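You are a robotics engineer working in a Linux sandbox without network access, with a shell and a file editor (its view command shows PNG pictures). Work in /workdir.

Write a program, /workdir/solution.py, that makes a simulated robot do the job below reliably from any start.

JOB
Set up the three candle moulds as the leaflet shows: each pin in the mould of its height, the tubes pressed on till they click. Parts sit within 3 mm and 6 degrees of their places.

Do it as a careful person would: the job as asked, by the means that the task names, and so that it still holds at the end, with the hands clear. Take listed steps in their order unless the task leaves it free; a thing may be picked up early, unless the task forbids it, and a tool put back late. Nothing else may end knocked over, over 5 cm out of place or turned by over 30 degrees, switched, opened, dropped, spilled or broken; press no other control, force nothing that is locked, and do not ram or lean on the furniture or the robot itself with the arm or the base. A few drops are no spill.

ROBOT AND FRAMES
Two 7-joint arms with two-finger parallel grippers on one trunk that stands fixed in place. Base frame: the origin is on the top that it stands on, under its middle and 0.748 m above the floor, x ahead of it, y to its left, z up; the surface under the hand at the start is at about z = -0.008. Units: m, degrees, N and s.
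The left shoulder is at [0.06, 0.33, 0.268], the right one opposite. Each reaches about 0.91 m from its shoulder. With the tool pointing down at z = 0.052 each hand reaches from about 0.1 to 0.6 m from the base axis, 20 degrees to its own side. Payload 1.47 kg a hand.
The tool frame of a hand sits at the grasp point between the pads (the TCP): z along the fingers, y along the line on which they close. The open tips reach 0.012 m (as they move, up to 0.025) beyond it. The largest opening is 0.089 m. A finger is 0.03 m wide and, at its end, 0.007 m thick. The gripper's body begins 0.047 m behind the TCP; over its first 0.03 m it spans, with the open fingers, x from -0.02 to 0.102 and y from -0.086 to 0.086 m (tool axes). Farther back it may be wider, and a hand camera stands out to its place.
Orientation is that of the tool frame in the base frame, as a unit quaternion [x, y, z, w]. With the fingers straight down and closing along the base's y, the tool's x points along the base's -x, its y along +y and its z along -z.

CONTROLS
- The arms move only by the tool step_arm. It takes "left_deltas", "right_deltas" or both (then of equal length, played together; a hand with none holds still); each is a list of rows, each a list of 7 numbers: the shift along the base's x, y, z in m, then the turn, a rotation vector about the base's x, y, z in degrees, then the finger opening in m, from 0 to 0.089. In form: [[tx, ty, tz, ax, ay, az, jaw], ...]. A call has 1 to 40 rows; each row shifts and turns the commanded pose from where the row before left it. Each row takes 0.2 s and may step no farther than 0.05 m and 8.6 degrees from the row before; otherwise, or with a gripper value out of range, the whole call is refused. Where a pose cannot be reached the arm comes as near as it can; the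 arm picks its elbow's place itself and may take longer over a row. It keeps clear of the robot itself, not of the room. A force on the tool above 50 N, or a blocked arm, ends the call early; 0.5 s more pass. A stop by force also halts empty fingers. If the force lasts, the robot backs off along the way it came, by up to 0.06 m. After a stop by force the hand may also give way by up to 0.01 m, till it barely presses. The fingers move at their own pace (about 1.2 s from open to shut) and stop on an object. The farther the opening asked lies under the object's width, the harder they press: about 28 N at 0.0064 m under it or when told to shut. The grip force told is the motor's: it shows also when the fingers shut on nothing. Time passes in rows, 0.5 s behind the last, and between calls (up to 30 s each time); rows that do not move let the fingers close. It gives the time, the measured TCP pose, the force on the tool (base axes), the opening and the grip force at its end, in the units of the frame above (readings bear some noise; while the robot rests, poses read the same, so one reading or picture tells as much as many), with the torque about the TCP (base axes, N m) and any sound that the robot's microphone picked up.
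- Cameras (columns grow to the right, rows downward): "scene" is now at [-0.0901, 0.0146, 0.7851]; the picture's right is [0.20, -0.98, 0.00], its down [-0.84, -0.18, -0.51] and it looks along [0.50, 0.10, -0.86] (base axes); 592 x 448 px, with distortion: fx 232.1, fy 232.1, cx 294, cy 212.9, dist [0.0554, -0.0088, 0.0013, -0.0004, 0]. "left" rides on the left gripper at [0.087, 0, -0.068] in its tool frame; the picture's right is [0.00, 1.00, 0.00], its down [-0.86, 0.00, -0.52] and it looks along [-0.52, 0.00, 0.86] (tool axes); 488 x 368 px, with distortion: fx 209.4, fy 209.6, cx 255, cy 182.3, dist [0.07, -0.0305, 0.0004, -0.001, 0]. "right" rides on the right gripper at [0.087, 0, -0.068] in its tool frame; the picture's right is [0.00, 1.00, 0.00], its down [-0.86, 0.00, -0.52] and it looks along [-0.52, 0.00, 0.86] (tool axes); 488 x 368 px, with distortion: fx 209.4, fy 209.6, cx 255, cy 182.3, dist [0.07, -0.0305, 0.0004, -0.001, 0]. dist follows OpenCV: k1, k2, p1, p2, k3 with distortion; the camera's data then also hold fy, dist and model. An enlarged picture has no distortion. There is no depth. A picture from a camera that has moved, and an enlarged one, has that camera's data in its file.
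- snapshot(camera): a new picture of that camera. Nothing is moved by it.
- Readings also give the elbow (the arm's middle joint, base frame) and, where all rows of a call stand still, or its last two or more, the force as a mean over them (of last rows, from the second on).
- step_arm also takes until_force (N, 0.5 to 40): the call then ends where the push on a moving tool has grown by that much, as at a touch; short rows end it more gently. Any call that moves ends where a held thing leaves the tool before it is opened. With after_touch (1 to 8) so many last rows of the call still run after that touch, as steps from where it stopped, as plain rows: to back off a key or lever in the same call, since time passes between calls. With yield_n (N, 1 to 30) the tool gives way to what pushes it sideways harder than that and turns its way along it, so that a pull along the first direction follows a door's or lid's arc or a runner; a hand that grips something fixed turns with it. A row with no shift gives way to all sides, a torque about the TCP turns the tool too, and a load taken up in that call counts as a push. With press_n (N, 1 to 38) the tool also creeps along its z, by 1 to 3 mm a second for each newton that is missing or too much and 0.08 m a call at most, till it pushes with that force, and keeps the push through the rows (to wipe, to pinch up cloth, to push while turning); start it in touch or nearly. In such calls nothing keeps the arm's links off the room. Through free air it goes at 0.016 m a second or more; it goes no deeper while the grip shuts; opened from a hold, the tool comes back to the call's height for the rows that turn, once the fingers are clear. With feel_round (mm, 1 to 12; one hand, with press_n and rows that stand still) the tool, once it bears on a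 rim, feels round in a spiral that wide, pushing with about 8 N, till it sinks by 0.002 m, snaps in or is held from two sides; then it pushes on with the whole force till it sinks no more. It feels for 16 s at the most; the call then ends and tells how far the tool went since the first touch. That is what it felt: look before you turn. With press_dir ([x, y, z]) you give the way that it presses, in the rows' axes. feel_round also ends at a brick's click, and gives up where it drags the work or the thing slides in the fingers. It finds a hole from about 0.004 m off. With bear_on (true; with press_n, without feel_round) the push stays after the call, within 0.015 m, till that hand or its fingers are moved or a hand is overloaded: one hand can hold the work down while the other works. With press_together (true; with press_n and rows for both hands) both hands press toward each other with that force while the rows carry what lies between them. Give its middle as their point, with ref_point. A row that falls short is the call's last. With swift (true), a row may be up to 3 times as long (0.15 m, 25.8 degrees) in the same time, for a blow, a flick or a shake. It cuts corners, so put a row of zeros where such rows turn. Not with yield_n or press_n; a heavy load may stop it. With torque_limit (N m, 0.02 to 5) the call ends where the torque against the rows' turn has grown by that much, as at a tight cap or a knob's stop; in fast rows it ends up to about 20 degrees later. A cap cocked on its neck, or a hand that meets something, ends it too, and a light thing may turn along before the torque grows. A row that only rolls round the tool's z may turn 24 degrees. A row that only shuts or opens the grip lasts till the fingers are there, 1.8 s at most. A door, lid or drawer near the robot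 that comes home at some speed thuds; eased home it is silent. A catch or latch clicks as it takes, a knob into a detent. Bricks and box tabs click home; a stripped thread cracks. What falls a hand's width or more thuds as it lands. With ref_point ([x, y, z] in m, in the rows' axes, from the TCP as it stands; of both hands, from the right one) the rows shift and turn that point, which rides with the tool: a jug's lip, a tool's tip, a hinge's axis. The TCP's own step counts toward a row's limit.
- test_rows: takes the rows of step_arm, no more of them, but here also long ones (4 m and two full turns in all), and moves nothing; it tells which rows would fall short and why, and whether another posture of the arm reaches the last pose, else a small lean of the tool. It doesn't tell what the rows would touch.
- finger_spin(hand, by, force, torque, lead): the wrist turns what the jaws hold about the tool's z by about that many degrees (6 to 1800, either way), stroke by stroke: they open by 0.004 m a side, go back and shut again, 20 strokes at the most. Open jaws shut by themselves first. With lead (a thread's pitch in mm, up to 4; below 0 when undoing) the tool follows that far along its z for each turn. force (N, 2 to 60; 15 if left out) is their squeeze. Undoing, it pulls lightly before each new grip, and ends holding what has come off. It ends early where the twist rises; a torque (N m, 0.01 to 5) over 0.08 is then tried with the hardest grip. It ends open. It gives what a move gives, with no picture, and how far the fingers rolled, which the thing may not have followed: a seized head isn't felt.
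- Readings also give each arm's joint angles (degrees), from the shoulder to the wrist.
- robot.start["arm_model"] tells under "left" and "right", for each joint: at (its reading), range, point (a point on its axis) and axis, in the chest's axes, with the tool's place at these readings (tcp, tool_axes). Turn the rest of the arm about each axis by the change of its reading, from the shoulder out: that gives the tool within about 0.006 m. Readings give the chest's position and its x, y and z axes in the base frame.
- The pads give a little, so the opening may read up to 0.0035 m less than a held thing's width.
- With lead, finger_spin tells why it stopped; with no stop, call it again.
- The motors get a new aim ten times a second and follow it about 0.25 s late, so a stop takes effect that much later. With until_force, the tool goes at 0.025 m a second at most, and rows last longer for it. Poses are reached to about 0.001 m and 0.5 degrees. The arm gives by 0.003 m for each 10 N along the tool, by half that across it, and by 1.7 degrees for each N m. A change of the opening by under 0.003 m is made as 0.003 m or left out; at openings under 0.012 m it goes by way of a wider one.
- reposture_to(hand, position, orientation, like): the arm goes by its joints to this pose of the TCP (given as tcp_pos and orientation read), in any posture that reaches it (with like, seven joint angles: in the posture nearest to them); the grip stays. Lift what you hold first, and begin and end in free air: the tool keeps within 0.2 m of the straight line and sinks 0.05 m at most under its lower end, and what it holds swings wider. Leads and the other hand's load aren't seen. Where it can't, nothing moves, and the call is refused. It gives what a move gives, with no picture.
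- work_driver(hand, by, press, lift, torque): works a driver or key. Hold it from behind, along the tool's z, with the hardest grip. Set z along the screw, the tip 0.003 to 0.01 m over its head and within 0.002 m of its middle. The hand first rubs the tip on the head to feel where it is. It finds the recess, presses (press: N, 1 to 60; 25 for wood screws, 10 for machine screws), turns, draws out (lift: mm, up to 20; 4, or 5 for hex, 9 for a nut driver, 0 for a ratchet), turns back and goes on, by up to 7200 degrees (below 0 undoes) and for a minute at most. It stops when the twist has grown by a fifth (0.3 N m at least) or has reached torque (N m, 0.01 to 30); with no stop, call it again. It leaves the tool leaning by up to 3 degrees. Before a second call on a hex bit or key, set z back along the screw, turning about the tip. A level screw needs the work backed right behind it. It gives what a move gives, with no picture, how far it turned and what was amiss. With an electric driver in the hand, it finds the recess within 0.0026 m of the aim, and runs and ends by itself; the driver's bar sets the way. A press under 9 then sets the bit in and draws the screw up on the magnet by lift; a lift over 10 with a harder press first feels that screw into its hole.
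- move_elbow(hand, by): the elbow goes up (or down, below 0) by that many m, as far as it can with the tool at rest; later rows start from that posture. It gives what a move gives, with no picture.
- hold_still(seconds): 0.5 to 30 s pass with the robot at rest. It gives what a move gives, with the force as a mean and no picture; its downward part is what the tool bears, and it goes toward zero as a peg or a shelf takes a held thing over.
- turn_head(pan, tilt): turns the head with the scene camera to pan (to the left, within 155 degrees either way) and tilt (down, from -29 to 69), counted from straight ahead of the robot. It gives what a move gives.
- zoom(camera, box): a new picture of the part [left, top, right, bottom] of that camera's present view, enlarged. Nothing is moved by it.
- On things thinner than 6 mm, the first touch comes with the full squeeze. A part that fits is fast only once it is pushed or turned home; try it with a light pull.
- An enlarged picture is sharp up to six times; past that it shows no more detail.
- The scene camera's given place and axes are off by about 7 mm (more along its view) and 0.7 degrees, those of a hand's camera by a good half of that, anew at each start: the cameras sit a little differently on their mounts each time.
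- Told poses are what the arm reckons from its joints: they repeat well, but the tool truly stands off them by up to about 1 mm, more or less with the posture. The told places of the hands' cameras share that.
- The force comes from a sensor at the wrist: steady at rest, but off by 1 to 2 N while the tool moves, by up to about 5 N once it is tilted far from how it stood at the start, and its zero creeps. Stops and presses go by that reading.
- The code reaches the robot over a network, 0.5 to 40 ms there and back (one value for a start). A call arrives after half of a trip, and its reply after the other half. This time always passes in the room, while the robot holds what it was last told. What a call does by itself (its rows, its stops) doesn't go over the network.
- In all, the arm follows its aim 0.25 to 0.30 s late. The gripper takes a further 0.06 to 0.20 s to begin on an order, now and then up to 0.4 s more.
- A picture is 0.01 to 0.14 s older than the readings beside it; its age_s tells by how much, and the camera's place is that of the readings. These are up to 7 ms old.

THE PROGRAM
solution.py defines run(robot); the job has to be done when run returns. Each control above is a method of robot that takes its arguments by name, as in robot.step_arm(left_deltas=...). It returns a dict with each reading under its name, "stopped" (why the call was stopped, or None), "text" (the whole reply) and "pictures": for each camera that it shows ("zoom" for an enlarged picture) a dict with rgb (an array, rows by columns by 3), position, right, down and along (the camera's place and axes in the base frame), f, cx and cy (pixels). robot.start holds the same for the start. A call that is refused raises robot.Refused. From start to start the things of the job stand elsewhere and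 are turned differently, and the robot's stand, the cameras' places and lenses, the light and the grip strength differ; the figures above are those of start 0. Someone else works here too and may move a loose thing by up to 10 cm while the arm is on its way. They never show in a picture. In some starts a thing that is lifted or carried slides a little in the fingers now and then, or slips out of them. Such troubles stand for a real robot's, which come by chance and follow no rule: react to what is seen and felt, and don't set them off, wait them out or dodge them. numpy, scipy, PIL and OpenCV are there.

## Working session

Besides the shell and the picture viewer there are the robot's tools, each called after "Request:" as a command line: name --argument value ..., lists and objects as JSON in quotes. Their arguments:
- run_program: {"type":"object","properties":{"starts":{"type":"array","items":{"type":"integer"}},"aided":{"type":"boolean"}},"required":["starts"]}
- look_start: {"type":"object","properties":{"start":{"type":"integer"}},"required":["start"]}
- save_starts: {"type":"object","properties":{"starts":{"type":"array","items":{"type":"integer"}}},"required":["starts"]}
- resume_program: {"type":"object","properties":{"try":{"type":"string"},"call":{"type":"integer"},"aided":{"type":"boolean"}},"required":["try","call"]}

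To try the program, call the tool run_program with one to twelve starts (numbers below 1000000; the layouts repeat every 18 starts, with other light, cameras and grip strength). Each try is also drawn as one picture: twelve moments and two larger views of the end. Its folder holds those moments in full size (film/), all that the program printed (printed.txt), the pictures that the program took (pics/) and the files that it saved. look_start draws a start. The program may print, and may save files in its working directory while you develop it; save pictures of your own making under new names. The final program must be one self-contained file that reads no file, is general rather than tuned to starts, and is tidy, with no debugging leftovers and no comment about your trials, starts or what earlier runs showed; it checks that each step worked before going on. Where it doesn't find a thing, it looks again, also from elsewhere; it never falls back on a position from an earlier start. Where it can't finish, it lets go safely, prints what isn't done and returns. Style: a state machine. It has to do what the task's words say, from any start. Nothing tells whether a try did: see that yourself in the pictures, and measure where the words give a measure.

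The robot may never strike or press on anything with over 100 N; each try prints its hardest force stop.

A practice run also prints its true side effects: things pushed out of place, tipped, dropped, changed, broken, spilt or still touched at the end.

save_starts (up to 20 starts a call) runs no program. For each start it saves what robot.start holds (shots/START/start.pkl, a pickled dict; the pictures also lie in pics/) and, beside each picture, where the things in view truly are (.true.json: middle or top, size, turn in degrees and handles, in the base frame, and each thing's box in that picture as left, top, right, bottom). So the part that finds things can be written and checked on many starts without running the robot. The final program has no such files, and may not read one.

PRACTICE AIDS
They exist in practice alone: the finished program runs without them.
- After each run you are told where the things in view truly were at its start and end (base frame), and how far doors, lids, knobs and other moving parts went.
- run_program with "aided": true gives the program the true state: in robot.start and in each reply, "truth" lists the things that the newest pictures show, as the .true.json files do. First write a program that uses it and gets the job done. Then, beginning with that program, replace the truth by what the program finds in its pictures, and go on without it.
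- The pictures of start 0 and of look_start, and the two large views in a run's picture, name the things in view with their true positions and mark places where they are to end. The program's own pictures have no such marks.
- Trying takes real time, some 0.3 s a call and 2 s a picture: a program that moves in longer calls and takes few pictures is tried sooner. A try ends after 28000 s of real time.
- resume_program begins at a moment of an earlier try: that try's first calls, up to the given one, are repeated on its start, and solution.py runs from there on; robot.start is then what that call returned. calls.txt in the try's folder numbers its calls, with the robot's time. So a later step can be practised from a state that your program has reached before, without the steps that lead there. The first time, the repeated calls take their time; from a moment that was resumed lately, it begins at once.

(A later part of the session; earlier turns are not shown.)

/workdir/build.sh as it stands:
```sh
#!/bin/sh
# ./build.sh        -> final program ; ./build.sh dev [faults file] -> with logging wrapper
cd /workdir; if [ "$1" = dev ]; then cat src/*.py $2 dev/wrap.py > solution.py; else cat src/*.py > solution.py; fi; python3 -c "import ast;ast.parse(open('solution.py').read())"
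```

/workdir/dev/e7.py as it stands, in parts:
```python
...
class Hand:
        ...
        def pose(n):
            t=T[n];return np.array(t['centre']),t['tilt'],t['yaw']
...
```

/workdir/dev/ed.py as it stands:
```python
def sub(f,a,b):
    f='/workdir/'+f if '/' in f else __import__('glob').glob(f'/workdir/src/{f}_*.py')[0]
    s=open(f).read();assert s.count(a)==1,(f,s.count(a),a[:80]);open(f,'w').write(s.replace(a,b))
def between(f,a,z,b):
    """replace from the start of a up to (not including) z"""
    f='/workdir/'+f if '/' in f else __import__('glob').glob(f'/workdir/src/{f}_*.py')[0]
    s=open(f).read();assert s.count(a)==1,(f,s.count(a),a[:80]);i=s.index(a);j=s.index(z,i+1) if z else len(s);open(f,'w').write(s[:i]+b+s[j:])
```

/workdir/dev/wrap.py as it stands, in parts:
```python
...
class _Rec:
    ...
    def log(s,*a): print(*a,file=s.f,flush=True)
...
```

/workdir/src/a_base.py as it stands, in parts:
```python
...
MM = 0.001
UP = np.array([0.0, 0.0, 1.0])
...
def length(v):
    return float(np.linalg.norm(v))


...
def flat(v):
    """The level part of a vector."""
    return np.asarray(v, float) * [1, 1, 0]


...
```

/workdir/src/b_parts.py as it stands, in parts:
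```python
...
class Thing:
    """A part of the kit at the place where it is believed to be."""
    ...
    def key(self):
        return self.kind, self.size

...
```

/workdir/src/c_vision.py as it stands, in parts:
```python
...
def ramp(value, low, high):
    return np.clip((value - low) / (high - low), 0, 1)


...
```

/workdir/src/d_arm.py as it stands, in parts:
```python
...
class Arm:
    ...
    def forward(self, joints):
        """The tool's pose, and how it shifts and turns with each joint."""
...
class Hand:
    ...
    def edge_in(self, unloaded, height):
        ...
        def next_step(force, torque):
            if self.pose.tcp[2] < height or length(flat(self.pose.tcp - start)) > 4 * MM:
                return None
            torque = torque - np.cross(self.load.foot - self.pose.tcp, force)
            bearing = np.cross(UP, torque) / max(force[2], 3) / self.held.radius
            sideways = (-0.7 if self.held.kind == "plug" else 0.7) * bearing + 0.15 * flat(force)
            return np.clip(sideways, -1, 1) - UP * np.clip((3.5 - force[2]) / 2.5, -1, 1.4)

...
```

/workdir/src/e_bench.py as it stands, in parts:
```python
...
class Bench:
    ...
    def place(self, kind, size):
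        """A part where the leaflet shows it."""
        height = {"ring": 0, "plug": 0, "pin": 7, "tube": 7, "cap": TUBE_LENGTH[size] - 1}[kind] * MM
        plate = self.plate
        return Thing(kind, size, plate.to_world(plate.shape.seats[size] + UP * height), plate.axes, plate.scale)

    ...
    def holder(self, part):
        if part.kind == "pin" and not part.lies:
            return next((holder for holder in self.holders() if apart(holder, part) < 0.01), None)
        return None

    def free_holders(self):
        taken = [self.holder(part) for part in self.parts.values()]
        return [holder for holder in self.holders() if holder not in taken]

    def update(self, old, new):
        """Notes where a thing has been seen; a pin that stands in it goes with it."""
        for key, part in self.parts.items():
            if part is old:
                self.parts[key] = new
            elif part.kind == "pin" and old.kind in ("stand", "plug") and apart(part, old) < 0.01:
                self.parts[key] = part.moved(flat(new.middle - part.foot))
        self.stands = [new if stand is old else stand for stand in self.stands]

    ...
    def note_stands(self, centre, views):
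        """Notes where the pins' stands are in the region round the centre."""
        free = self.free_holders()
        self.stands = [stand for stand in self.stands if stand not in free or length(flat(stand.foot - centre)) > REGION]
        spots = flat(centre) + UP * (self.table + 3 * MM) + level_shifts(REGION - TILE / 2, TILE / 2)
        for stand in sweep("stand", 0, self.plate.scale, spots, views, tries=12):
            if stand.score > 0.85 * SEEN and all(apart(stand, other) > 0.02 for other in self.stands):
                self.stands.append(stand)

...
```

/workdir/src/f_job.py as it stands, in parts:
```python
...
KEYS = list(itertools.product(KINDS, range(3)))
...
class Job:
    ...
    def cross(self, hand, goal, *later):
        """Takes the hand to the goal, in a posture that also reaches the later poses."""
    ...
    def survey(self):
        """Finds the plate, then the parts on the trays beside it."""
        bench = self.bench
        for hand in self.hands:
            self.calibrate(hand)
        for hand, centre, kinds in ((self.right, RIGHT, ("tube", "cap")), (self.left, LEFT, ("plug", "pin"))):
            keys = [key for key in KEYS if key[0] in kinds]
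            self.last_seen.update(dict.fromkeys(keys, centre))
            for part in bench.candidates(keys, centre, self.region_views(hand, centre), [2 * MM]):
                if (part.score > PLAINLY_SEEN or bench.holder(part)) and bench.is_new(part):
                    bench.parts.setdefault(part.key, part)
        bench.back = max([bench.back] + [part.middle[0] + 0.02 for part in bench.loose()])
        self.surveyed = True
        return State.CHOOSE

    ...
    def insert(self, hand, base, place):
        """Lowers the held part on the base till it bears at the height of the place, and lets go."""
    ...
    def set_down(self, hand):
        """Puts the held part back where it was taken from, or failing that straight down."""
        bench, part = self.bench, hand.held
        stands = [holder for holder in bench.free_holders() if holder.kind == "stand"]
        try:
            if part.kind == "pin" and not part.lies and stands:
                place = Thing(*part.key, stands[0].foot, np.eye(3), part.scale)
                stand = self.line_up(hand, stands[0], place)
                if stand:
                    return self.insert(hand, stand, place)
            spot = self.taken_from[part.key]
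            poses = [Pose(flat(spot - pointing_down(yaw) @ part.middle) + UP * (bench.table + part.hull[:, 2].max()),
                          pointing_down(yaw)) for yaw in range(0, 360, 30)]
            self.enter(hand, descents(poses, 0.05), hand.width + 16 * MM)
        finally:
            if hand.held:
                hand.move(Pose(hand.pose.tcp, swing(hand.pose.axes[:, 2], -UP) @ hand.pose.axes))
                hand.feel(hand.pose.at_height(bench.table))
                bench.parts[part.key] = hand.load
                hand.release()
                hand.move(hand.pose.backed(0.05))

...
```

```bash
cd /workdir; grep -h "^END\|UNEXP" runs/044*/log.txt | sed 's/  */ /g; s/\[ /[/g'; python dev/capstats.py 044 | cut -c1-170; grep -E "PRINT|^==|study|^    pin |cand" runs/044_start133/log.txt | sed 's/  */ /g; s/\[ /[/g; s/ cpu.*//' | cut -c1-115 | grep -v "plug\|tube\|cap" | head -70
```

```text
END plug0[-1 1]z-0t0 plug1[0 1]z-0t0 plug2[0 1]z-0t0 pin0[0 0]z-0t180 pin1[0 1]z-0t0 pin2[0 1]z-0t0 tube0[-1 1]z1t0 tube1[0 1]z1t0 tube2[0 1]z1t0 cap0[0 0]z-0t0y0 cap1[0 1]z0t0y0 cap2[0 1]z0t0y0
END plug0[0 -1]z0t0 plug1[0 -1]z0t0 plug2[0 1]z0t0 pin0[0 -1]z-1t0 pin1[-1 0]z-1t0 pin2[0 1]z-1t0 tube0[0 -1]z-1t0 tube1[0 -1]z-1t0 tube2[0 1]z-1t0 cap0[0 -1]z-1t0y0 cap1[0 0]z-0t0y-1 cap2[0 1]z0t0y1
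END plug0[0 0]z-0t0 plug1[-1 1]z-0t0 plug2[0 1]z-0t0 pin0[0 0]z0t0 pin1[-1 1]z0t0 pin2[0 1]z0t0 tube0[0 0]z0t0 tube1[-1 1]z0t0 tube2[0 1]z0t180 cap0[0 0]z-0t0y1 cap1[-1 1]z-0t0y-1 cap2[0 0]z-0t0y-1
END plug0[0 0]z0t0 plug1[0 0]z0t0 plug2[-1 0]z0t0 pin0[0 0]z-0t0 pin1[-1 -1]z-0t0 pin2[0 0]z-0t0 tube0[0 0]z-0t0 tube1[0 0]z-0t0 tube2[-1 0]z-0t180 cap0[1 0]z-0t0y1 cap1[1 -1]z-1t0y0 cap2[0 0]z-1t0y0
END plug0[0 1]z1t0 plug1[0 1]z1t0 plug2[0 -1]z1t0 pin0[0 1]z1t0 pin1[0 0]z1t0 pin2[0 -1]z1t0 tube0[0 1]z1t0 tube1[0 1]z1t0 tube2[0 -1]z1t180 cap0[1 1]z1t0y0 cap1[-1 1]z1t0y1 cap2[0 -1]z0t0y-1
END plug0[0 0]z0t0 plug1[0 0]z0t0 plug2[0 -1]z0t0 pin0[0 0]z0t0 pin1[0 0]z0t0 pin2[0 -1]z0t0 tube0[0 0]z0t0 tube1[0 0]z0t0 tube2[0 -1]z0t180 cap0[0 0]z0t0y0 cap1[0 0]z0t0y0 cap2[0 -1]z1t0y-1
END plug0[0 1]z0t0 plug1[0 0]z0t0 plug2[0 0]z0t0 pin0[-1 1]z0t0 pin1[0 0]z0t0 pin2[-1 -1]z0t0 tube0[0 1]z0t180 tube1[0 0]z0t0 tube2[0 0]z0t0 cap0[-1 0]z-0t0y1 cap1[-1 0]z-0t0y0 cap2[0 1]z-0t0y-1
END plug0[0 0]z0t0 plug1[0 1]z0t0 plug2[1 0]z0t0 pin0[0 0]z0t0 pin1[0 1]z0t0 pin2[1 0]z0t0 tube0[0 0]z0t180 tube1[0 1]z0t0 tube2[1 0]z0t0 cap0[1 0]z1t0y0 cap1[0 1]z-0t0y-3 cap2[1 0]z-0t0y0
044 130 0 #380 off [-1.2  0.5] 0.0/4.6/-1 1.2/3.0/-0 1.3/1.9/-1 1.8/0.5/-1 2.3/0.8/-0 2.1/0.0/0
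044 130 2 #437 off [1.1 0.7] 0.0/5.1/-0 0.9/3.7/-1 1.1/3.0/-0 0.8/1.1/-1 0.7/0.2/0 0.6/0.2/0 0.5/0.0/0
044 131 0 #419 off [0.8 0.7] 0.0/5.5/1 0.5/4.1/0 0.8/2.9/0 1.1/1.8/-1 0.6/0.1/0 0.7/0.2/0 0.2/0.0/1
044 132 1 #396 off [0.7 0.3] 0.0/6.3/0 1.0/5.0/0 1.1/3.4/0 1.2/2.3/-0 1.2/1.1/0 1.3/1.1/0 1.6/0.0/1
044 134 2 #475 off [0.3 0.2] 0.0/6.6/0 1.2/6.2/1 1.2/4.3/-0 2.1/3.3/-1 2.6/1.5/-0 2.7/1.6/-0 2.5/0.0/-0
044 135 0 #379 off [0.5 1.1] 0.0/3.6/-0 0.1/2.7/-0 0.3/0.9/-0 0.4/0.0/-0 0.3/0.0/-1 0.6/0.0/0
044 135 1 #410 off [-0.9 -0.2] 0.0/4.9/-0 1.0/4.8/3 0.7/4.0/-1 2.3/2.2/-0 3.2/0.5/-0 3.3/0.6/-0 3.5/0.0/-0
== RISE None t 0
== SURVEY None t 1.7
 pin small pin [311.8 384.8 27.3] tilt 1.2 sc 0.47 err [-1.2 135.8 -0.7] ttilt 2
 pin medium pin [311.6 384.9 34.6] tilt 0.3 sc 0.32 err [-1.4 -0.1 -0.4] ttilt 0
 pin small pin [311.9 248.1 26.6] tilt 2.7 sc 0.32 err [-1.1 -0.9 -1.4] ttilt 2
 pin large pin [309.4 315.2 41.7] tilt 3.0 sc 0.70 err [-0.6 0.2 -1.3] ttilt 3
 cand small pin [311.8 384.8 27.3] tilt 1.2 sc 0.47 err [-1.2 135.8 -0.7] ttilt 2 new
 cand large pin [309.4 315.2 41.7] tilt 3.0 sc 0.70 err [-0.6 0.2 -1.3] ttilt 3 new
== FIND ('pin', 1) t 278.9
 pin small pin [312. 248. 27.5] tilt 2.5 sc 0.38 err [-1. -1. -0.5] ttilt 2
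 cand medium pin [478. 321.8 -4.7] tilt 91.2 sc 0.30 err [166. -63.2 -39.7] ttilt 0 new
 study medium pin [476.7 337.9 -4.5] tilt 92.1 sc 0.26
 pin small pin [311.8 248.5 27.6] tilt 3.2 sc 0.78 err [-1.2 -0.5 -0.4] ttilt 2
 cand medium pin [379.2 72. -1.4] tilt 89.8 sc 0.54 err [67.2 -313. -36.4] ttilt 0 
 cand medium pin [380.1 72.5 3.7] tilt 90.7 sc 0.53 err [68.1 -312.5 -31.3] ttilt 0 
 cand medium pin [380.2 71.3 3.7] tilt 89.4 sc 0.48 err [68.2 -313.7 -31.3] ttilt 0 
 cand medium pin [519.4 47.6 -6.5] tilt 89.7 sc 0.29 err [207.4 -337.4 -41.5] ttilt 0 new
 cand medium pin [430.8 195.7 -3.9] tilt 90.0 sc 0.26 err [118.8 -189.3 -38.9] ttilt 0 new
 study medium pin [516.9 47.3 2.7] tilt 80.8 sc 0.26
 study medium pin [427.1 195.4 -3.1] tilt 87.1 sc 0.31
 pin small pin [312.2 248.5 27.4] tilt 3.0 sc 0.35 err [-0.8 -0.5 -0.6] ttilt 2
 cand medium pin [265.1 243.4 -2.7] tilt 96.8 sc 0.26 err [-46.9 -141.6 -37.7] ttilt 0 new
 study None
 cand medium pin [493.4 -70.4 1.1] tilt 90.6 sc 0.44 new
 cand medium pin [501.4 -56.8 3.5] tilt 89.7 sc 0.26 new
 study medium pin [502.6 -60.1 0.4] tilt 87.4 sc 0.26
 study medium pin [503.4 -56.4 1.9] tilt 89.1 sc 0.28
 cand medium pin [54. -268. -4.9] tilt 89.6 sc 0.28 new
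 cand medium pin [276.7 -140.6 -2.4] tilt 84.9 sc 0.28 new
 cand medium pin [142.2 -304.3 -0.8] tilt 95.1 sc 0.28 new
 cand medium pin [275.1 -140.7 -0.2] tilt 88.2 sc 0.27 new
 pin small pin [309. 248.6 27.3] tilt 4.6 sc 0.70 err [-4. -0.4 -0.7] ttilt 2
 cand medium pin [104.1 51.6 0.4] tilt 90.2 sc 0.60 err [-207.9 -333.4 -34.6] ttilt 0 
 cand medium pin [106.1 51. -3.4] tilt 87.8 sc 0.54 err [-205.9 -334. -38.4] ttilt 0 
 cand medium pin [140.2 304.3 -4.5] tilt 90.2 sc 0.36 err [-171.8 -80.7 -39.5] ttilt 0 new
 cand medium pin [103.7 49.3 -2.9] tilt 91.5 sc 0.31 err [-208.3 -335.7 -37.9] ttilt 0 
 cand medium pin [305.9 113.4 4.6] tilt 90.7 sc 0.29 err [-6.1 -271.6 -30.4] ttilt 0 
 study None
 cand medium pin [380. 72.4 -1.8] tilt 87.8 sc 0.60 
 cand medium pin [383.2 72.1 2.9] tilt 90.7 sc 0.59 
 cand medium pin [379.6 71.4 -2.5] tilt 87.8 sc 0.58 
 cand medium pin [381.1 71.5 -0.3] tilt 85.0 sc 0.56 
 cand medium pin [442.5 -193.8 2.5] tilt 94.9 sc 0.28 new
 study medium pin [439.4 -193. 1.8] tilt 96.0 sc 0.41
== PICK ('pin', 0) t 678.3
 pin medium pin [311.4 384.9 35.1] tilt 0.2 sc 0.85 err [-0.6 -0.1 0.1] ttilt 0
PRINT Setback in PICK: the small pin is not in this stand.
== LET_GO ('pin', 0) t 694.8
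== PICK ('pin', 1) t 697.5
 pin medium pin [311.6 384.8 35.1] tilt 0.2 sc 0.84 err [-0.4 -0.2 0.1] ttilt 0
== MOUNT ('pin', 1) t 712.3
== VERIFY ('pin', 1) t 723.2
 pin medium pin [242.6 61.2 48.1] tilt 1.2 sc 0.76 err [-0.4 0.2 0.1] ttilt 1
 study medium pin [242.6 61.2 48.1] tilt 1.2 sc 0.76 err [-0.4 0.2 0.1] ttilt 1
== PICK ('pin', 2) t 729.9
 pin small pin [309.9 315.8 27.1] tilt 2.8 sc 0.14 err [-3.1 66.8 -0.9] ttilt 2
 pin large pin [309.3 315.4 41.8] tilt 2.8 sc 0.83 err [-0.7 0.4 -1.2] ttilt 3
== MOUNT ('pin', 2) t 746.4
== VERIFY ('pin', 2) t 758.3
 pin large pin [332.6 68.4 55.4] tilt 1.4 sc 0.60 err [-0.4 0.4 0.4] ttilt 1
 study large pin [332.6 68.4 55.4] tilt 1.4 sc 0.60 err [-0.4 0.4 0.4] ttilt 1
== PICK ('pin', 0) t 764.6
 study small pin [438.6 -234.6 -0.2] tilt 96.9 sc 0.27 err [126.6 -483.6 -28.2] ttilt 2
PRINT Setback in PICK: the small pin is not where it was.
== LET_GO ('pin', 0) t 792.8
== FIND ('pin', 0) t 795.1
 cand small pin [406.5 -151.3 -3.5] tilt 96.9 sc 0.30 err [94.5 -400.3 -31.5] ttilt 2 new
 cand small pin [406.5 -151.7 -3.3] tilt 96.5 sc 0.30 err [94.5 -400.7 -31.3] ttilt 2 new
 cand small pin [441.4 -187.8 -4.8] tilt 95.2 sc 0.29 err [129.4 -436.8 -32.8] ttilt 2 new
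 cand small pin [440.9 -187.8 2.2] tilt 91.9 sc 0.29 err [128.9 -436.8 -25.8] ttilt 2 new
```

```bash
cd /workdir && dev/L 044_start135 404 424 140; dev/L 044_start134 473 482 140
```

```text
 #404 740.0 r repo [271.2 47.1 149.5] yaw 128 [57 -1 4 132 1 49 -68] F [0.7 0.3 0.0] [-0.06 0.12 0.0] w 47.2/28 
 load medium cap [272.5 46.4 129.4] tilt 0.5 sc 0.64 err [0.5 0.4 0.4] ttilt 0 spinerr -0.0 in tool [-1.6 0.6 27.1] [0.9 -0.1]
 sight medium tube [272.6 47.2 44.5] tilt 0.2 sc 0.63 err [-0.4 0.2 0.5] ttilt 0 moved [-0.1 0.3 -0. ]
 #406 741.8 r step? [272.1 47.7 126.9] yaw 128 F [1.0 0.4 -0.2] [-0.07 0.16 0.0] w 47.2/27 
 load medium cap [273.1 47. 106.8] tilt 0.1 sc 0.67 err [0.1 0. -0.2] ttilt 1 spinerr 0.2 in tool [-1.5 0.6 27.1] [0.6 -0.4]
 sight medium tube [272.8 47.2 44.5] tilt 0.1 sc 0.63 err [-0.2 0.2 0.5] ttilt 0 moved [0.1 0.1 -0. ]
 #408 745.5 r step? [271.6 47.2 106.5] yaw 128 F [0.9 0.6 -0.4] [-0.1 0.16 -0.01] w 47.2/27 
 load medium cap [272.7 46.1 86.3] tilt 0.6 sc 0.69 err [0.7 0.1 0.3] ttilt 1 spinerr -0.0 in tool [-1.9 0.3 27.2] [1.1 -0.1]
 sight medium tube [272.8 46.9 44.5] tilt 0.2 sc 0.68 err [-0.2 -0.1 0.5] ttilt 0 moved [0. -0.3 0. ]
 #410 747.2 r step? [272.2 48.1 102.7] yaw 128 F [0.5 0.2 -0.1] [-0.03 0.1 -0.01] w 47.2/27 TOUCH 
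 #411 749.7 r step [272. 49.1 102.6] yaw 127 F [-1.0 -0.3 2.6] [-0.09 0.18 -0.03] w 47.2/27 
 #412 752.3 r step [272.7 48.6 101.8] yaw 128 F [0.6 -0.2 -0.7] [-0.01 0.12 0.0] w 47.2/27 
 #413 754.8 r step [273. 50.3 100. ] yaw 128 F [0.6 -0.2 -0.4] [-0.02 0.12 -0.01] w 47.2/28 
 #414 757.3 r step [273. 51.2 98.3] yaw 128 F [0.3 -0.3 -0.3] [-0.02 0.1 0.0] w 47.2/27 
 #415 758.1 r step [273.1 51.3 98.4] yaw 127 F [0.4 -0.2 -0.5] [-0.02 0.1 -0.01] w 47.2/27 
 #416 759.1 r step? [272.9 51.5 97.8] yaw 127 F [0.3 -0.1 -0.2] [-0.04 0.11 0.0] w 47.2/27 TOUCH 
 release 1.9 high
 #417 760.3 r step [272.9 51.5 97.8] yaw 127 F [0.7 0.2 -0.4] [-0.04 0.12 -0.01] w 63.4/0 
 #418 761.6 r step [273. 50.4 142.3] yaw 127 F [0.7 0.2 -0.2] [-0.05 0.13 -0.01] w 63.4/0 
== VERIFY ('cap' 1) t 761.6 cpu 118
 #419 764.1 r step [273.9 50.6 134.9] yaw 127 F [0.7 0.2 -0.2] w 63.4/0 
 #421 766.9 r repo [274.6 50.7 134.3] yaw 27 [52 1 9 132 0 47 34] F [0.9 0.2 -0.3] w 63.4/0 
 study medium cap [272.2 47.4 75.7] tilt 0.8 sc 0.83 err [0.2 0.4 0.7] ttilt 0 spinerr -0.4
== PICK ('cap' 2) t 766.9 cpu 123
 grasp cost 1.36 spare 16
 #423 773.7 r repo [278.4 -114. 134.6] yaw 65 [45 -24 0 157 0 47 -20] F [0.6 0.1 -0.1] w 63.4/0 
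 #424 774.8 r step [278.4 -113.9 134.7] yaw 65 F [0.5 -0.3 -0.5] w 68.4/0 
 #473 897.7 r step? [131.8 128.3 117.1] yaw 62 F [1.0 0.7 -0.6] [-0.14 0.14 0.0] w 52.1/28 
 load large cap [131.6 128.2 97.6] tilt 0.5 sc 0.71 err [-0.4 0.2 0.6] ttilt 1 spinerr 0.8 in tool [-0.7 -0. 26.3] [0.8 -0. ]
 sight large tube [131.9 128.4 48.1] tilt 0.3 sc 0.63 err [-0.1 0.4 1.1] ttilt 0 moved [0. 0.3 -0.1]
 #475 899.6 r step? [132. 129.2 113.2] yaw 61 F [0.4 0.4 0.3] [-0.15 0.07 0.01] w 52.1/27 TOUCH 
 #476 902.2 r step [133.2 128.9 112.8] yaw 61 F [-0.7 0.5 1.2] [-0.1 0.11 0.0] w 52.1/28 
 #477 904.7 r step [133.1 129.6 110.9] yaw 62 F [0.4 0.2 -0.5] [-0.08 0.09 0.0] w 52.1/28 
 #478 907.3 r step [133.9 130.2 109.9] yaw 62 F [0.6 -0.1 -0.7] [-0.04 0.11 0.0] w 52.1/27 
 #479 909.8 r step [134. 130.8 108.1] yaw 61 F [0.5 0.2 -0.4] [-0.11 0.1 0.0] w 52.1/27 
 #480 910.5 r step [134.3 130.6 108.2] yaw 61 F [0.4 0.2 -0.2] [-0.11 0.09 0.0] w 52.1/27 
 #481 911.7 r step? [133.7 131. 106.6] yaw 61 F [0.8 0.6 -0.4] [-0.16 0.12 0.01] w 52.1/27 TOUCH 
 release 0.3 high
 #482 912.9 r step [133.7 131. 106.6] yaw 61 F [0.8 0.6 -0.2] [-0.13 0.11 0.0] w 68.3/0 
```

```bash
cd /workdir && cat > /tmp/e.py <<'E'
import sys;sys.path.insert(0,'dev')
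from ed import *
sub('d','''            bearing = np.cross(UP, torque) / max(force[2], 3) / self.held.radius
''','''            bearing = np.cross(UP, torque) / max(force[2], 3) / self.held.radius * ramp(force[2], 0.5, 2)
''')
sub('e','''    def update(self, old, new):''','''    def free_stands(self):
        return [holder for holder in self.free_holders() if holder.kind == "stand"]

    def update(self, old, new):''')
sub('e','''        free = self.free_holders()
        self.stands''','''        free = self.free_stands()
        self.stands''')
sub('f','''        bench, part = self.bench, hand.held
        stands = [holder for holder in bench.free_holders() if holder.kind == "stand"]
''','''        bench, part, stands = self.bench, hand.held, self.bench.free_stands()
''')
sub('f','''        """Finds the plate, then the parts on the trays beside it."""''','''        """Finds the plate, then the parts on the trays beside it. Pins that are not made out are put down to free stands."""''')
sub('f','''        bench.back = max([bench.back] +''','''        for key, stand in zip((key for key in KEYS if key[0] == "pin" and key not in bench.parts), bench.free_stands()):
            bench.parts[key] = Thing(*key, stand.foot, np.eye(3), stand.scale)
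        bench.back = max([bench.back] +''')
sub('f','''Pins that are not made out are put down to free stands.''','''A pin that is not made out is presumed in a free stand.''')
E
python /tmp/e.py && python dev/lint.py; cat > dev/f_drop3.py <<'E'

_RNG=None;_DONE=set();DROP_P=dict(plug=.15,pin=.6,tube=.15,cap=.2)
def FAULTS(R,m,k):
    global _RNG
    if _RNG is None: _RNG=np.random.default_rng(int(R.start['left_tcp_pos'][0]*1e4+R.start['pictures']['left']['f']*100))
    j=R.job;h=j.hand
    if m=='step_arm' and R.state=='MOUNT' and j.key[0]=='cap' and not h.held and h.squeeze>10 and 'yaw' not in _DONE:
        _DONE.add('yaw');a=_RNG.choice([-8,8,3])
        R.r.step_arm(**{h.side+'_deltas':[[0,0,0,0,0,float(a),0.]]*3});R.log('FAULT cap turned',3*a);return
    if m!='reposture_to' or R.state!='MOUNT' or k['hand']!=j.hand.side or not j.hand.held or j.key in _DONE: return
    if length(flat(h.pose.tcp-k['position']))<.1 or length(flat(j.bench.place(*j.key).foot-k['position']))>.03 or k['position'][2]>.26: return
    _DONE.add(j.key)
    if _RNG.uniform()>DROP_P[j.key[0]]: return
    f=_RNG.uniform(.3,1.2);f=min(f,1);q=h.joints*(1-f)+f*np.radians(k['like']);p=h.arm.forward(q)[0]
    R.r.reposture_to(hand=h.side,position=p.tcp.tolist(),like=np.degrees(q).tolist(),orientation=Rotation.from_matrix(p.axes).as_quat().tolist())
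    R.r.step_arm(**{h.side+'_deltas':[[0]*6+[h.width+.012]]})
    R.log('FAULT drop',j.key,p.tcp/MM)
    return R.r.step_arm(**{h.side+'_deltas':[[0]*6+[h.jaw]]})
E
./build.sh dev dev/f_drop3.py
```

```text
attrs never read set()
unknown attrs set()
long lines [] total 1923
```

Request:
run_program --starts '[133,136,137,138,139,140]' --aided true

```text
start 133: the program ran to its end; ended at 3713 s after 1380 calls; force stops 2, the hardest at 152 N; side effects: none; picture: runs/045_start133/film.png
truly, at the start (base frame, m): mould plate middle [0.244, 0.061, -0.001], turned 5.0 degrees; small mould plug middle [0.415, 0.316, 0.006], turned -90.0 degrees; short wick pin middle [0.313, 0.249, 0.028], turned -90.0 degrees; small centring cap middle [0.279, -0.346, 0.002], turned -93.0 degrees; medium mould plug middle [0.415, 0.239, 0.006], turned -90.0 degrees; medium centring cap middle [0.284, -0.267, 0.002], turned -93.0 degrees; large mould plug middle [0.416, 0.392, 0.006], turned -90.0 degrees; long wick pin middle [0.31, 0.315, 0.043], turned -90.0 degrees; large centring cap middle [0.288, -0.188, 0.002], turned -93.0 degrees; small mould tube middle [0.393, -0.363, 0.012], turned -115.0 degrees; medium mould tube middle [0.381, -0.194, 0.027], turned -93.0 degrees; large mould tube middle [0.39, -0.29, 0.018], turned 91.0 degrees; yellow t-shirt middle [0.568, -0.387, 0.025], its own corners (two of the hem, then the upper outer ends) [[0.469, -0.41, -0.005], [0.56, -0.421, -0.007], [0.63, -0.465, -0.005], [0.543, -0.289, -0.008]], the middle of its top edge [0.666, -0.355, 0.002], 23% lying open; tube tray middle [0.33, -0.27, -0.003], turned -93.0 degrees; leaflet middle [0.621, 0.085, 0.124], turned -99.0 degrees
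truly, at the end (base frame, m): mould plate middle [0.244, 0.061, -0.001], turned 5.0 degrees; small mould plug middle [0.154, 0.053, 0.012], turned 61.0 degrees; short wick pin middle [0.225, 0.1, 0.034], turned -42.0 degrees; small centring cap middle [0.279, -0.346, 0.002], turned -93.0 degrees; medium mould plug middle [0.244, 0.061, 0.012], turned -76.0 degrees; medium centring cap middle [0.244, 0.06, 0.071], turned 4.0 degrees; large mould plug middle [0.334, 0.069, 0.012], turned -77.0 degrees; long wick pin middle [0.334, 0.069, 0.055], turned 135.0 degrees; large centring cap middle [0.334, 0.069, 0.086], turned 6.0 degrees; small mould tube middle [0.388, -0.364, 0.012], turned -169.0 degrees; medium mould tube middle [0.244, 0.061, 0.04], turned -124.0 degrees; large mould tube middle [0.334, 0.069, 0.048], turned 73.0 degrees; creased cotton square middle [0.535, 0.779, 0.132], its own corners [[0.374, 0.947, 0.134], [0.339, 0.683, 0.132], [0.68, 0.628, 0.137], [0.714, 0.892, 0.132]], 100% lying open; ironing board middle [0.531, 0.781, -0.31], turned -7.0 degrees; yellow t-shirt middle [0.568, -0.387, 0.025], its own corners (two of the hem, then the upper outer ends) [[0.469, -0.41, -0.005], [0.56, -0.421, -0.007], [0.63, -0.465, -0.005], [0.543, -0.289, -0.008]], the middle of its top edge [0.666, -0.355, 0.002], 23% lying open; plug tray middle [0.371, 0.316, 0.001], turned -90.0 degrees
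[98] Setback in MOUNT: the small plug slipped out of the left hand.
[139] Setback in PICK: the large plug is not where it was.
[192] Setback in MOUNT: the small pin slipped out of the left hand.
[301] Setback in MOUNT: the medium pin slipped out of the left hand.
[325] Setback in MOUNT: the large pin slipped out of the left hand.
[411] Setback in PICK: the left hand does not get to [-0.1 -0.2  0.1].
[416] Setback in PICK: the small pin is not where it was.
[622] Setback in FIND: the left hand stopped on its way.
[651] Setback in PICK: the small pin is not where it was.
[697] Setback in PICK: the small pin is not where it was.
[921] Setback in FIND: the left hand stopped on its way.
[1066] Setback in PICK: the small pin is not where it was.
[1169] Setback in PICK: the small pin is not where it was.
[1192] Setback in PICK: the small pin is not where it was.
[1232] Setback in PICK: the fingers did not get round the large tube.
[1312] Setback in VERIFY: the medium cap is not in its place.
[1370] Not done: small pin, small tube, small cap.

start 136: the program ran to its end; ended at 1242 s after 637 calls; force stops 0; side effects: none; picture: runs/045_start136/film.png
truly, at the start (base frame, m): mould plate middle [0.243, 0.164, -0.001], turned -149.0 degrees; small mould plug middle [0.324, 0.448, 0.005], turned -92.0 degrees; small centring cap middle [0.253, -0.248, 0.002], turned -88.0 degrees; medium mould plug middle [0.321, 0.366, 0.005], turned -92.0 degrees; medium centring cap middle [0.25, -0.162, 0.002], turned -88.0 degrees; large mould plug middle [0.326, 0.53, 0.005], turned -92.0 degrees; large centring cap middle [0.246, -0.075, 0.002], turned -88.0 degrees; small mould tube middle [0.385, -0.244, 0.012], turned 89.0 degrees; medium mould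 tube middle [0.345, -0.071, 0.029], turned -88.0 degrees; large mould tube middle [0.366, -0.156, 0.019], turned -42.0 degrees; leaflet middle [0.547, 0.258, 0.123], turned -90.0 degrees; yellow t-shirt middle [0.551, -0.241, 0.024], its own corners (two of the hem, then the upper outer ends) [[0.456, -0.276, -0.007], [0.548, -0.276, -0.008], [0.622, -0.31, -0.006], [0.513, -0.147, -0.009]], the middle of its top edge [0.644, -0.197, 0.001], 23% lying open; tube tray middle [0.299, -0.16, -0.004], turned -88.0 degrees
truly, at the end (base frame, m): mould plate middle [0.243, 0.164, -0.001], turned -149.0 degrees; small mould plug middle [0.326, 0.214, 0.012], turned -114.0 degrees; small centring cap middle [0.326, 0.215, 0.06], turned -148.0 degrees; medium mould plug middle [0.242, 0.164, 0.012], turned -105.0 degrees; medium centring cap middle [0.243, 0.164, 0.076], turned -149.0 degrees; large mould plug middle [0.16, 0.114, 0.012], turned 173.0 degrees; long wick pin middle [0.161, 0.114, 0.059], turned -97.0 degrees; large centring cap middle [0.161, 0.114, 0.091], turned 31.0 degrees; small mould tube middle [0.326, 0.214, 0.035], turned 120.0 degrees; medium mould tube middle [0.242, 0.164, 0.042], turned -87.0 degrees; large mould tube middle [0.16, 0.114, 0.05], turned 136.0 degrees; plug tray middle [0.276, 0.45, 0.001], turned -92.0 degrees; creased cotton square middle [0.369, 0.918, 0.131], its own corners [[0.185, 1.059, 0.132], [0.191, 0.793, 0.13], [0.536, 0.789, 0.134], [0.53, 1.056, 0.131]], 100% lying open; leaflet middle [0.547, 0.258, 0.123], turned -90.0 degrees; ironing board middle [0.366, 0.919, -0.311], turned 2.0 degrees
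[97] Setback in MOUNT: the medium plug slipped out of the left hand.
[202] Setback in MOUNT: the medium pin slipped out of the left hand.
[275] Setback in MOUNT: the large pin slipped out of the left hand.
[432] Setback in PICK: the small cap is not where it was.
[458] Setback in MOUNT: the medium cap slipped out of the right hand.
[513] Setback in VERIFY: the medium cap is not in its place.
[555] Setback in VERIFY: the large cap is not in its place.
[627] All three moulds are set up.

start 137: the program ran to its end; ended at 989 s after 524 calls; force stops 0; side effects: none; picture: runs/045_start137/film.png
truly, at the start (base frame, m): mould plate middle [0.254, 0.184, 0.006], turned -19.0 degrees; small mould plug middle [0.375, 0.44, 0.013], turned -97.0 degrees; short wick pin middle [0.261, 0.382, 0.036], turned -97.0 degrees; small centring cap middle [0.28, -0.238, 0.009], turned -91.0 degrees; medium mould plug middle [0.366, 0.36, 0.013], turned -97.0 degrees; medium wick pin middle [0.277, 0.524, 0.044], turned -97.0 degrees; medium centring cap middle [0.282, -0.162, 0.009], turned -91.0 degrees; large mould plug middle [0.385, 0.519, 0.013], turned -97.0 degrees; long wick pin middle [0.266, 0.452, 0.051], turned -97.0 degrees; large centring cap middle [0.284, -0.086, 0.009], turned -91.0 degrees; small mould tube middle [0.446, -0.32, 0.015], turned -67.0 degrees; medium mould tube middle [0.388, -0.088, 0.035], turned -91.0 degrees; large mould tube middle [0.386, -0.165, 0.043], turned -91.0 degrees; tube tray middle [0.334, -0.163, 0.004], turned -91.0 degrees; yellow t-shirt middle [0.58, -0.26, 0.032], its own corners (two of the hem, then the upper outer ends) [[0.483, -0.29, 0.001], [0.575, -0.295, -0.001], [0.647, -0.334, 0.002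], [0.548, -0.164, -0.001]], the middle of its top edge [0.676, -0.222, 0.009], 23% lying open; leaflet middle [0.594, 0.194, 0.131], turned -86.0 degrees
truly, at the end (base frame, m): mould plate middle [0.254, 0.184, 0.006], turned -19.0 degrees; small mould plug middle [0.164, 0.215, 0.019], turned 124.0 degrees; short wick pin middle [0.165, 0.215, 0.049], turned -117.0 degrees; small centring cap middle [0.164, 0.216, 0.066], turned 161.0 degrees; medium mould plug middle [0.254, 0.184, 0.019], turned -119.0 degrees; medium centring cap middle [0.254, 0.185, 0.081], turned 160.0 degrees; large mould plug middle [0.343, 0.154, 0.019], turned -135.0 degrees; long wick pin middle [0.344, 0.154, 0.065], turned -102.0 degrees; large centring cap middle [0.344, 0.154, 0.096], turned 161.0 degrees; small mould tube middle [0.164, 0.215, 0.041], turned -163.0 degrees; medium mould tube middle [0.254, 0.184, 0.049], turned -106.0 degrees; large mould tube middle [0.343, 0.154, 0.056], turned -92.0 degrees; plug tray middle [0.329, 0.445, 0.008], turned -97.0 degrees; creased cotton square middle [0.473, 0.907, 0.138], its own corners [[0.298, 1.06, 0.14], [0.287, 0.794, 0.138], [0.631, 0.769, 0.141], [0.642, 1.035, 0.139]], 100% lying open; iron middle [0.12, 0.917, 0.209], turned -91.0 degrees
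[112] Setback in MOUNT: the medium plug slipped out of the left hand.
[412] Setback in VERIFY: the small cap is not in its place.
[438] Setback in PICK: the right hand does not get to [ 0.3 -0.2  0.1].
[520] All three moulds are set up.

start 138: the program ran to its end; ended at 1055 s after 535 calls; force stops 0; side effects: none; picture: runs/045_start138/film.png
truly, at the start (base frame, m): mould plate middle [0.232, 0.196, 0.004], turned 177.0 degrees; small mould plug middle [0.354, 0.409, 0.01], turned -90.0 degrees; small centring cap middle [0.361, -0.234, 0.007], turned -3.0 degrees; medium mould plug middle [0.354, 0.333, 0.01], turned -90.0 degrees; medium centring cap middle [0.272, -0.229, 0.007], turned -3.0 degrees; large mould plug middle [0.354, 0.485, 0.01], turned -90.0 degrees; large centring cap middle [0.183, -0.225, 0.007], turned -3.0 degrees; small mould tube middle [0.365, -0.145, 0.024], turned -3.0 degrees; medium mould tube middle [0.188, -0.136, 0.032], turned -3.0 degrees; large mould tube middle [0.314, -0.353, 0.018], turned -160.0 degrees; leaflet middle [0.542, 0.099, 0.128], turned -93.0 degrees; yellow t-shirt middle [0.518, -0.296, 0.03], its own corners (two of the hem, then the upper outer ends) [[0.42, -0.323, -0.001], [0.511, -0.331, -0.003], [0.582, -0.372, 0.0], [0.489, -0.199, -0.003]], the middle of its top edge [0.615, -0.262, 0.006], 23% lying open; tube tray middle [0.274, -0.185, 0.001], turned -3.0 degrees
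truly, at the end (base frame, m): mould plate middle [0.232, 0.196, 0.004], turned 177.0 degrees; small mould plug middle [0.322, 0.191, 0.016], turned -90.0 degrees; small centring cap middle [0.322, 0.192, 0.06], turned 178.0 degrees; medium mould plug middle [0.232, 0.196, 0.016], turned -81.0 degrees; medium centring cap middle [0.232, 0.196, 0.075], turned 176.0 degrees; large mould plug middle [0.142, 0.201, 0.016], turned 74.0 degrees; long wick pin middle [0.142, 0.2, 0.059], turned -136.0 degrees; large centring cap middle [0.142, 0.2, 0.089], turned 176.0 degrees; small mould tube middle [0.322, 0.191, 0.037], turned -65.0 degrees; medium mould tube middle [0.232, 0.196, 0.044], turned -33.0 degrees; large mould tube middle [0.142, 0.201, 0.051], turned -150.0 degrees; plug tray middle [0.31, 0.409, 0.006], turned -90.0 degrees; creased cotton square middle [0.448, 0.874, 0.136], its own corners [[0.279, 1.032, 0.138], [0.259, 0.767, 0.136], [0.602, 0.73, 0.139], [0.622, 0.996, 0.137]], 100% lying open; ironing board middle [0.445, 0.875, -0.306], turned -3.0 degrees; yellow t-shirt middle [0.518, -0.296, 0.03], its own corners (two of the hem, then the upper outer ends) [[0.42, -0.323, -0.001], [0.511, -0.331, -0.003], [0.582, -0.372, 0.0], [0.489, -0.199, -0.003]], the middle of its top edge [0.615, -0.262, 0.006], 23% lying open; iron middle [0.096, 0.895, 0.212], turned -93.0 degrees
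[169] Setback in MOUNT: the small pin slipped out of the left hand.
[192] Setback in MOUNT: the medium pin slipped out of the left hand.
[369] Setback in PICK: the right hand does not get to [ 0.3 -0.2  0.1].
[402] Setback in VERIFY: the small cap is not in its place.
[432] Setback in PICK: the large cap is not where it was.
[529] All three moulds are set up.

start 139: the program ran to its end; ended at 1152 s after 619 calls; force stops 0; side effects: none; picture: runs/045_start139/film.png
truly, at the start (base frame, m): mould plate middle [0.285, 0.103, 0.002], turned -153.0 degrees; small mould plug middle [0.411, 0.404, 0.009], turned -83.0 degrees; short wick pin middle [0.313, 0.321, 0.032], turned -83.0 degrees; small centring cap middle [0.32, -0.279, 0.005], turned -90.0 degrees; medium mould plug middle [0.42, 0.325, 0.009], turned -83.0 degrees; medium wick pin middle [0.295, 0.463, 0.04], turned -83.0 degrees; medium centring cap middle [0.32, -0.195, 0.005], turned -90.0 degrees; large mould plug middle [0.402, 0.484, 0.009], turned -83.0 degrees; long wick pin middle [0.302, 0.39, 0.047], turned -83.0 degrees; large centring cap middle [0.321, -0.11, 0.005], turned -90.0 degrees; small mould tube middle [0.388, -0.352, 0.011], turned 93.0 degrees; medium mould tube middle [0.411, -0.111, 0.032], turned -90.0 degrees; large mould tube middle [0.416, -0.235, 0.022], turned -14.0 degrees; leaflet middle [0.625, 0.153, 0.126], turned -90.0 degrees; tube tray middle [0.365, -0.195, 0.0], turned -90.0 degrees; yellow t-shirt middle [0.613, -0.287, 0.028], its own corners (two of the hem, then the upper outer ends) [[0.517, -0.318, -0.003], [0.609, -0.322, -0.005], [0.681, -0.359, -0.002], [0.58, -0.192, -0.005]], the middle of its top edge [0.708,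 -0.247, 0.004], 23% lying open
truly, at the end (base frame, m): mould plate middle [0.351, 0.155, 0.002], turned -152.0 degrees; small mould plug middle [0.435, 0.199, 0.015], turned -81.0 degrees; short wick pin middle [0.435, 0.199, 0.045], turned -113.0 degrees; small centring cap middle [0.435, 0.2, 0.062], turned 29.0 degrees; medium mould plug middle [0.352, 0.156, 0.015], turned -57.0 degrees; medium centring cap middle [0.352, 0.156, 0.077], turned -153.0 degrees; large mould plug middle [0.267, 0.111, 0.015], turned -92.0 degrees; long wick pin middle [0.267, 0.111, 0.061], turned -90.0 degrees; large centring cap middle [0.267, 0.111, 0.093], turned 27.0 degrees; small mould tube middle [0.435, 0.199, 0.037], turned -16.0 degrees; medium mould tube middle [0.352, 0.156, 0.045], turned -9.0 degrees; large mould tube middle [0.267, 0.111, 0.053], turned -60.0 degrees; plug tray middle [0.364, 0.399, 0.004], turned -83.0 degrees; creased cotton square middle [0.483, 0.878, 0.134], its own corners [[0.305, 1.028, 0.136], [0.299, 0.762, 0.134], [0.644, 0.743, 0.137], [0.65, 1.009, 0.135]], 100% lying open; iron middle [0.13, 0.881, 0.215], turned -90.0 degrees; ironing board middle [0.479, 0.879, -0.308], turned 0.0 degrees
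[22] Setback in SURVEY: the views of the plate disagree.
[145] Setback in MOUNT: the large plug slipped out of the left hand.
[196] Setback in MOUNT: the small pin slipped out of the left hand.
[219] Setback in MOUNT: the medium pin slipped out of the left hand.
[365] Setback in MOUNT: the medium tube slipped out of the right hand.
[515] Setback in VERIFY: the small cap is not in its place.
[609] All three moulds are set up.

start 140: the program ran to its end; ended at 1409 s after 699 calls; force stops 0; side effects: none; picture: runs/045_start140/film.png
truly, at the start (base frame, m): mould plate middle [0.238, 0.073, 0.0], turned -6.0 degrees; small mould plug middle [0.32, 0.391, 0.006], turned -96.0 degrees; small centring cap middle [0.24, -0.253, 0.003], turned -90.0 degrees; medium mould plug middle [0.312, 0.315, 0.006], turned -96.0 degrees; medium centring cap middle [0.24, -0.175, 0.003], turned -90.0 degrees; large mould plug middle [0.328, 0.467, 0.006], turned -96.0 degrees; long wick pin middle [0.216, 0.401, 0.043], turned -96.0 degrees; large centring cap middle [0.24, -0.097, 0.003], turned -90.0 degrees; small mould tube middle [0.348, -0.324, 0.008], turned -108.0 degrees; medium mould tube middle [0.334, -0.097, 0.028], turned -90.0 degrees; large mould tube middle [0.296, -0.243, 0.018], turned 158.0 degrees; leaflet middle [0.543, 0.105, 0.124], turned -91.0 degrees; yellow t-shirt middle [0.541, -0.263, 0.026], its own corners (two of the hem, then the upper outer ends) [[0.445, -0.297, -0.005], [0.537, -0.299, -0.007], [0.61, -0.334, -0.004], [0.505, -0.169, -0.007]], the middle of its top edge [0.635, -0.222, 0.002], 23% lying open; tube tray middle [0.287, -0.175, -0.003], turned -90.0 degrees
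truly, at the end (base frame, m): mould plate middle [0.238, 0.073, 0.0], turned -6.0 degrees; small mould plug middle [0.148, 0.082, 0.012], turned -174.0 degrees; small centring cap middle [0.149, 0.082, 0.056], turned -5.0 degrees; medium mould plug middle [0.237, 0.074, 0.012], turned -97.0 degrees; medium centring cap middle [0.238, 0.074, 0.071], turned 175.0 degrees; large mould plug middle [0.327, 0.064, 0.012], turned -45.0 degrees; long wick pin middle [0.328, 0.064, 0.055], turned -109.0 degrees; large centring cap middle [0.327, 0.064, 0.086], turned -2.0 degrees; small mould tube middle [0.148, 0.082, 0.033], turned -53.0 degrees; medium mould tube middle [0.237, 0.074, 0.04], turned -96.0 degrees; large mould tube middle [0.327, 0.064, 0.048], turned -27.0 degrees; plug tray middle [0.276, 0.396, 0.001], turned -96.0 degrees; creased cotton square middle [0.387, 0.899, 0.132], its own corners [[0.207, 1.045, 0.133], [0.206, 0.779, 0.132], [0.551, 0.767, 0.135], [0.551, 1.033, 0.133]], 100% lying open; ironing board middle [0.384, 0.9, -0.31], turned 1.0 degrees
[147] Setback in PICK: the medium pin is not in this stand.
[167] Setback in MOUNT: the small pin slipped out of the left hand.
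[241] Setback in PICK: the large pin is not in this stand.
[253] Setback in MOUNT: the medium pin slipped out of the left hand.
[305] Setback in PICK: the fingers did not get round the medium pin.
[317] Setback in PICK: the fingers did not get round the medium pin.
[323] Setback in PICK: the medium pin is not where it was.
[355] Setback in PICK: the fingers did not get round the medium pin.
[598] Setback in VERIFY: the small cap is not in its place.
[693] All three moulds are set up.
```

```bash
cd /workdir; dev/L 045_start133 610 624 170; echo; dev/L 045_start133 915 923 170; grep -E "PRINT|FAULT|^== (FIND|PICK) \(.pin., 0|study small pin|grasp cost" runs/045_start133/log.txt | sed 's/  */ /g; s/\[ /[/g; s/ cpu.*//' | cut -c1-100 | grep -vE "sc 0\.[23]|grasp cost [0-3]\." | head -50
```

```text
 study small pin [139.8 -356.3 1.4] tilt 71.9 sc 0.26 err [-85.2 -456.3 -32.6] ttilt 1
 #611 1530.5 r repo [247.4 -176.3 252.8] yaw -34 [56 -22 -1 135 165 -62 -84] F [-0.7 0.3 0.4] w 88.8/0 
 #612 1532.5 r repo [353.5 54.2 333.4] yaw -31 [52 -22 4 135 159 0 -78] F [-1.5 0.3 1.9] w 88.8/0 
 #613 1536.5 r repo [370.5 113.2 470.3] yaw -31 [54 -22 1 135 3 0 78] F [-1.5 -0.1 1.6] w 88.8/0 
 #614 1538.5 r repo [278.7 -17.5 257.7] yaw -25 [52 -22 2 135 1 62 79] F [-0.5 0.7 0.4] w 88.8/0 
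 #615 1542.9 r repo [347.7 -561.7 331. ] yaw 59 [-130 12 101 100 -11 106 -87] F [-0.1 0.6 -0.3] w 88.8/0 
 #616 1546.8 l repo [115.9 549.1 321.2] yaw 151 [-79 -47 -6 139 7 92 68] F [-0.5 -0.6 0.0] w 88.8/0 
 #618 1549.1 l repo [263.8 574. 321.3] yaw 51 [-50 -21 0 121 0 92 0] F [-0.4 -0.7 0.0] w 88.8/0 
 #620 1551.4 l repo [262.3 424.7 321.6] yaw -50 [-22 -47 5 140 -7 92 -68] F [-0.2 -0.7 0.0] w 88.8/0 
 cand small pin [15.6 587.9 -5.2] tilt 90.0 sc 0.28 err [-209.4 487.9 -39.2] ttilt 1 new
 #622 1581.4 l repo [160.2 589.5 162.8] yaw -15 [-70 -32 4 157 -2 58 -82] F [0.0 -0.6 0.2] w 88.8/0 ft hand): the force on the tool passed its limit at 75 N (the readings
PRINT Setback in FIND: the left hand stopped on its way.
== LET_GO ('pin' 0) t 1581.4 cpu 571
 #623 1582.5 l step [160.6 589.4 200.4] yaw -15 F [-0.1 -0.8 -0.3] w 88.8/0 
== FIND ('pin' 0) t 1582.5 cpu 571
 #624 1584.8 l step [160.3 589.7 349.9] yaw -15 F [-0.3 -0.7 -0.2] w 88.8/0 

 #915 2476.9 l repo [115.5 549. 321.6] yaw 150 [-79 -47 -6 139 7 92 68] F [0.2 -0.5 -0.1] w 88.8/0 
 #917 2479.2 l repo [263.7 574.4 322.1] yaw 50 [-50 -21 0 121 0 92 0] F [-0.2 -0.5 -0.3] w 88.8/0 
 #919 2481.4 l repo [262.1 424.6 321.7] yaw -50 [-22 -47 6 140 -7 92 -68] F [0.3 -0.5 0.1] w 88.8/0 
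 cand small pin [15.9 589.7 -4.9] tilt 90.3 sc 0.27 err [-209.1 489.7 -38.9] ttilt 1 new
 #921 2510.7 l repo [146.9 598.8 156.2] yaw -13 [-70 -31 0 158 -4 56 -80] F [0.2 -0.5 -0.2] w 88.8/0 ft hand): the force on the tool passed its limit at 152 N (the readin
PRINT Setback in FIND: the left hand stopped on its way.
== LET_GO ('pin' 0) t 2510.7 cpu 995
 #922 2511.9 l step [146.7 598.4 200.7] yaw -13 F [0.0 -0.7 -0.2] w 88.8/0 
== FIND ('pin' 0) t 2511.9 cpu 995
 #923 2514.7 l repo [347.5 561.5 331.6] yaw -59 [-130 13 101 100 -11 106 -86] F [-0.1 -0.4 -0.2] w 88.8/0 
FAULT drop ('plug', 0) [153.4 53.1 86.6]
PRINT Setback in MOUNT: the small plug slipped out of the left hand.
PRINT Setback in PICK: the large plug is not where it was.
== PICK ('pin', 0) t 352.7
FAULT drop ('pin', 0) [225. 100.6 121.6]
PRINT Setback in MOUNT: the small pin slipped out of the left hand.
== FIND ('pin', 0) t 376.8
 study small pin [-36.5 -307.1 4.7] tilt 77.1 sc 0.41 err [-261.5 -407.1 -29.3] ttilt 1
FAULT drop ('pin', 1) [243.5 61.1 136.5]
PRINT Setback in MOUNT: the medium pin slipped out of the left hand.
FAULT drop ('pin', 2) [338.1 252.6 157.5]
PRINT Setback in MOUNT: the large pin slipped out of the left hand.
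== PICK ('pin', 0) t 888.7
 grasp cost 169.31 spare 18
 grasp cost 288.28 spare 18
 grasp cost 319.99 spare 18
 grasp cost 20.23 spare 18
PRINT Setback in PICK: the left hand does not get to [-0.1 -0.2 0.1].
== PICK ('pin', 0) t 942.6
 grasp cost 23.23 spare 18
PRINT Setback in PICK: the small pin is not where it was.
== FIND ('pin', 0) t 950.0
 study small pin [299.4 442.6 0.2] tilt 90.4 sc 0.40 err [74.4 342.6 -33.8] ttilt 1
 study small pin [437.1 192.9 0.9] tilt 93.3 sc 0.40 err [212.1 92.9 -33.1] ttilt 1
PRINT Setback in FIND: the left hand stopped on its way.
== FIND ('pin', 0) t 1582.5
 study small pin [144.6 298.7 6.4] tilt 118.1 sc 0.44 err [-80.4 198.7 -27.6] ttilt 1
== PICK ('pin', 0) t 1650.9
 grasp cost 190.81 spare 18
 grasp cost 23.41 spare 18
PRINT Setback in PICK: the small pin is not where it was.
== FIND ('pin', 0) t 1666.6
 study small pin [145.4 299.3 8.1] tilt 115.1 sc 0.45 err [-79.6 199.3 -25.9] ttilt 1
== PICK ('pin', 0) t 1792.3
 grasp cost 211.35 spare 18
PRINT Setback in PICK: the small pin is not where it was.
== FIND ('pin', 0) t 1804.7
PRINT Setback in FIND: the left hand stopped on its way.
== FIND ('pin', 0) t 2511.9
 study small pin [385.6 75.8 10.4] tilt 97.3 sc 0.41 err [160.6 -24.2 -23.6] ttilt 1
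== PICK ('pin', 0) t 2955.2
 grasp cost 6.04 spare 18
 grasp cost 5.24 spare 18
PRINT Setback in PICK: the small pin is not where it was.
== FIND ('pin', 0) t 2968.7
 study small pin [-35.9 -305.7 8.5] tilt 73.6 sc 0.44 err [-260.9 -405.7 -25.5] ttilt 1
== PICK ('pin', 0) t 3279.1
 grasp cost 429.93 spare 18
PRINT Setback in PICK: the small pin is not where it was.
== FIND ('pin', 0) t 3305.2
```

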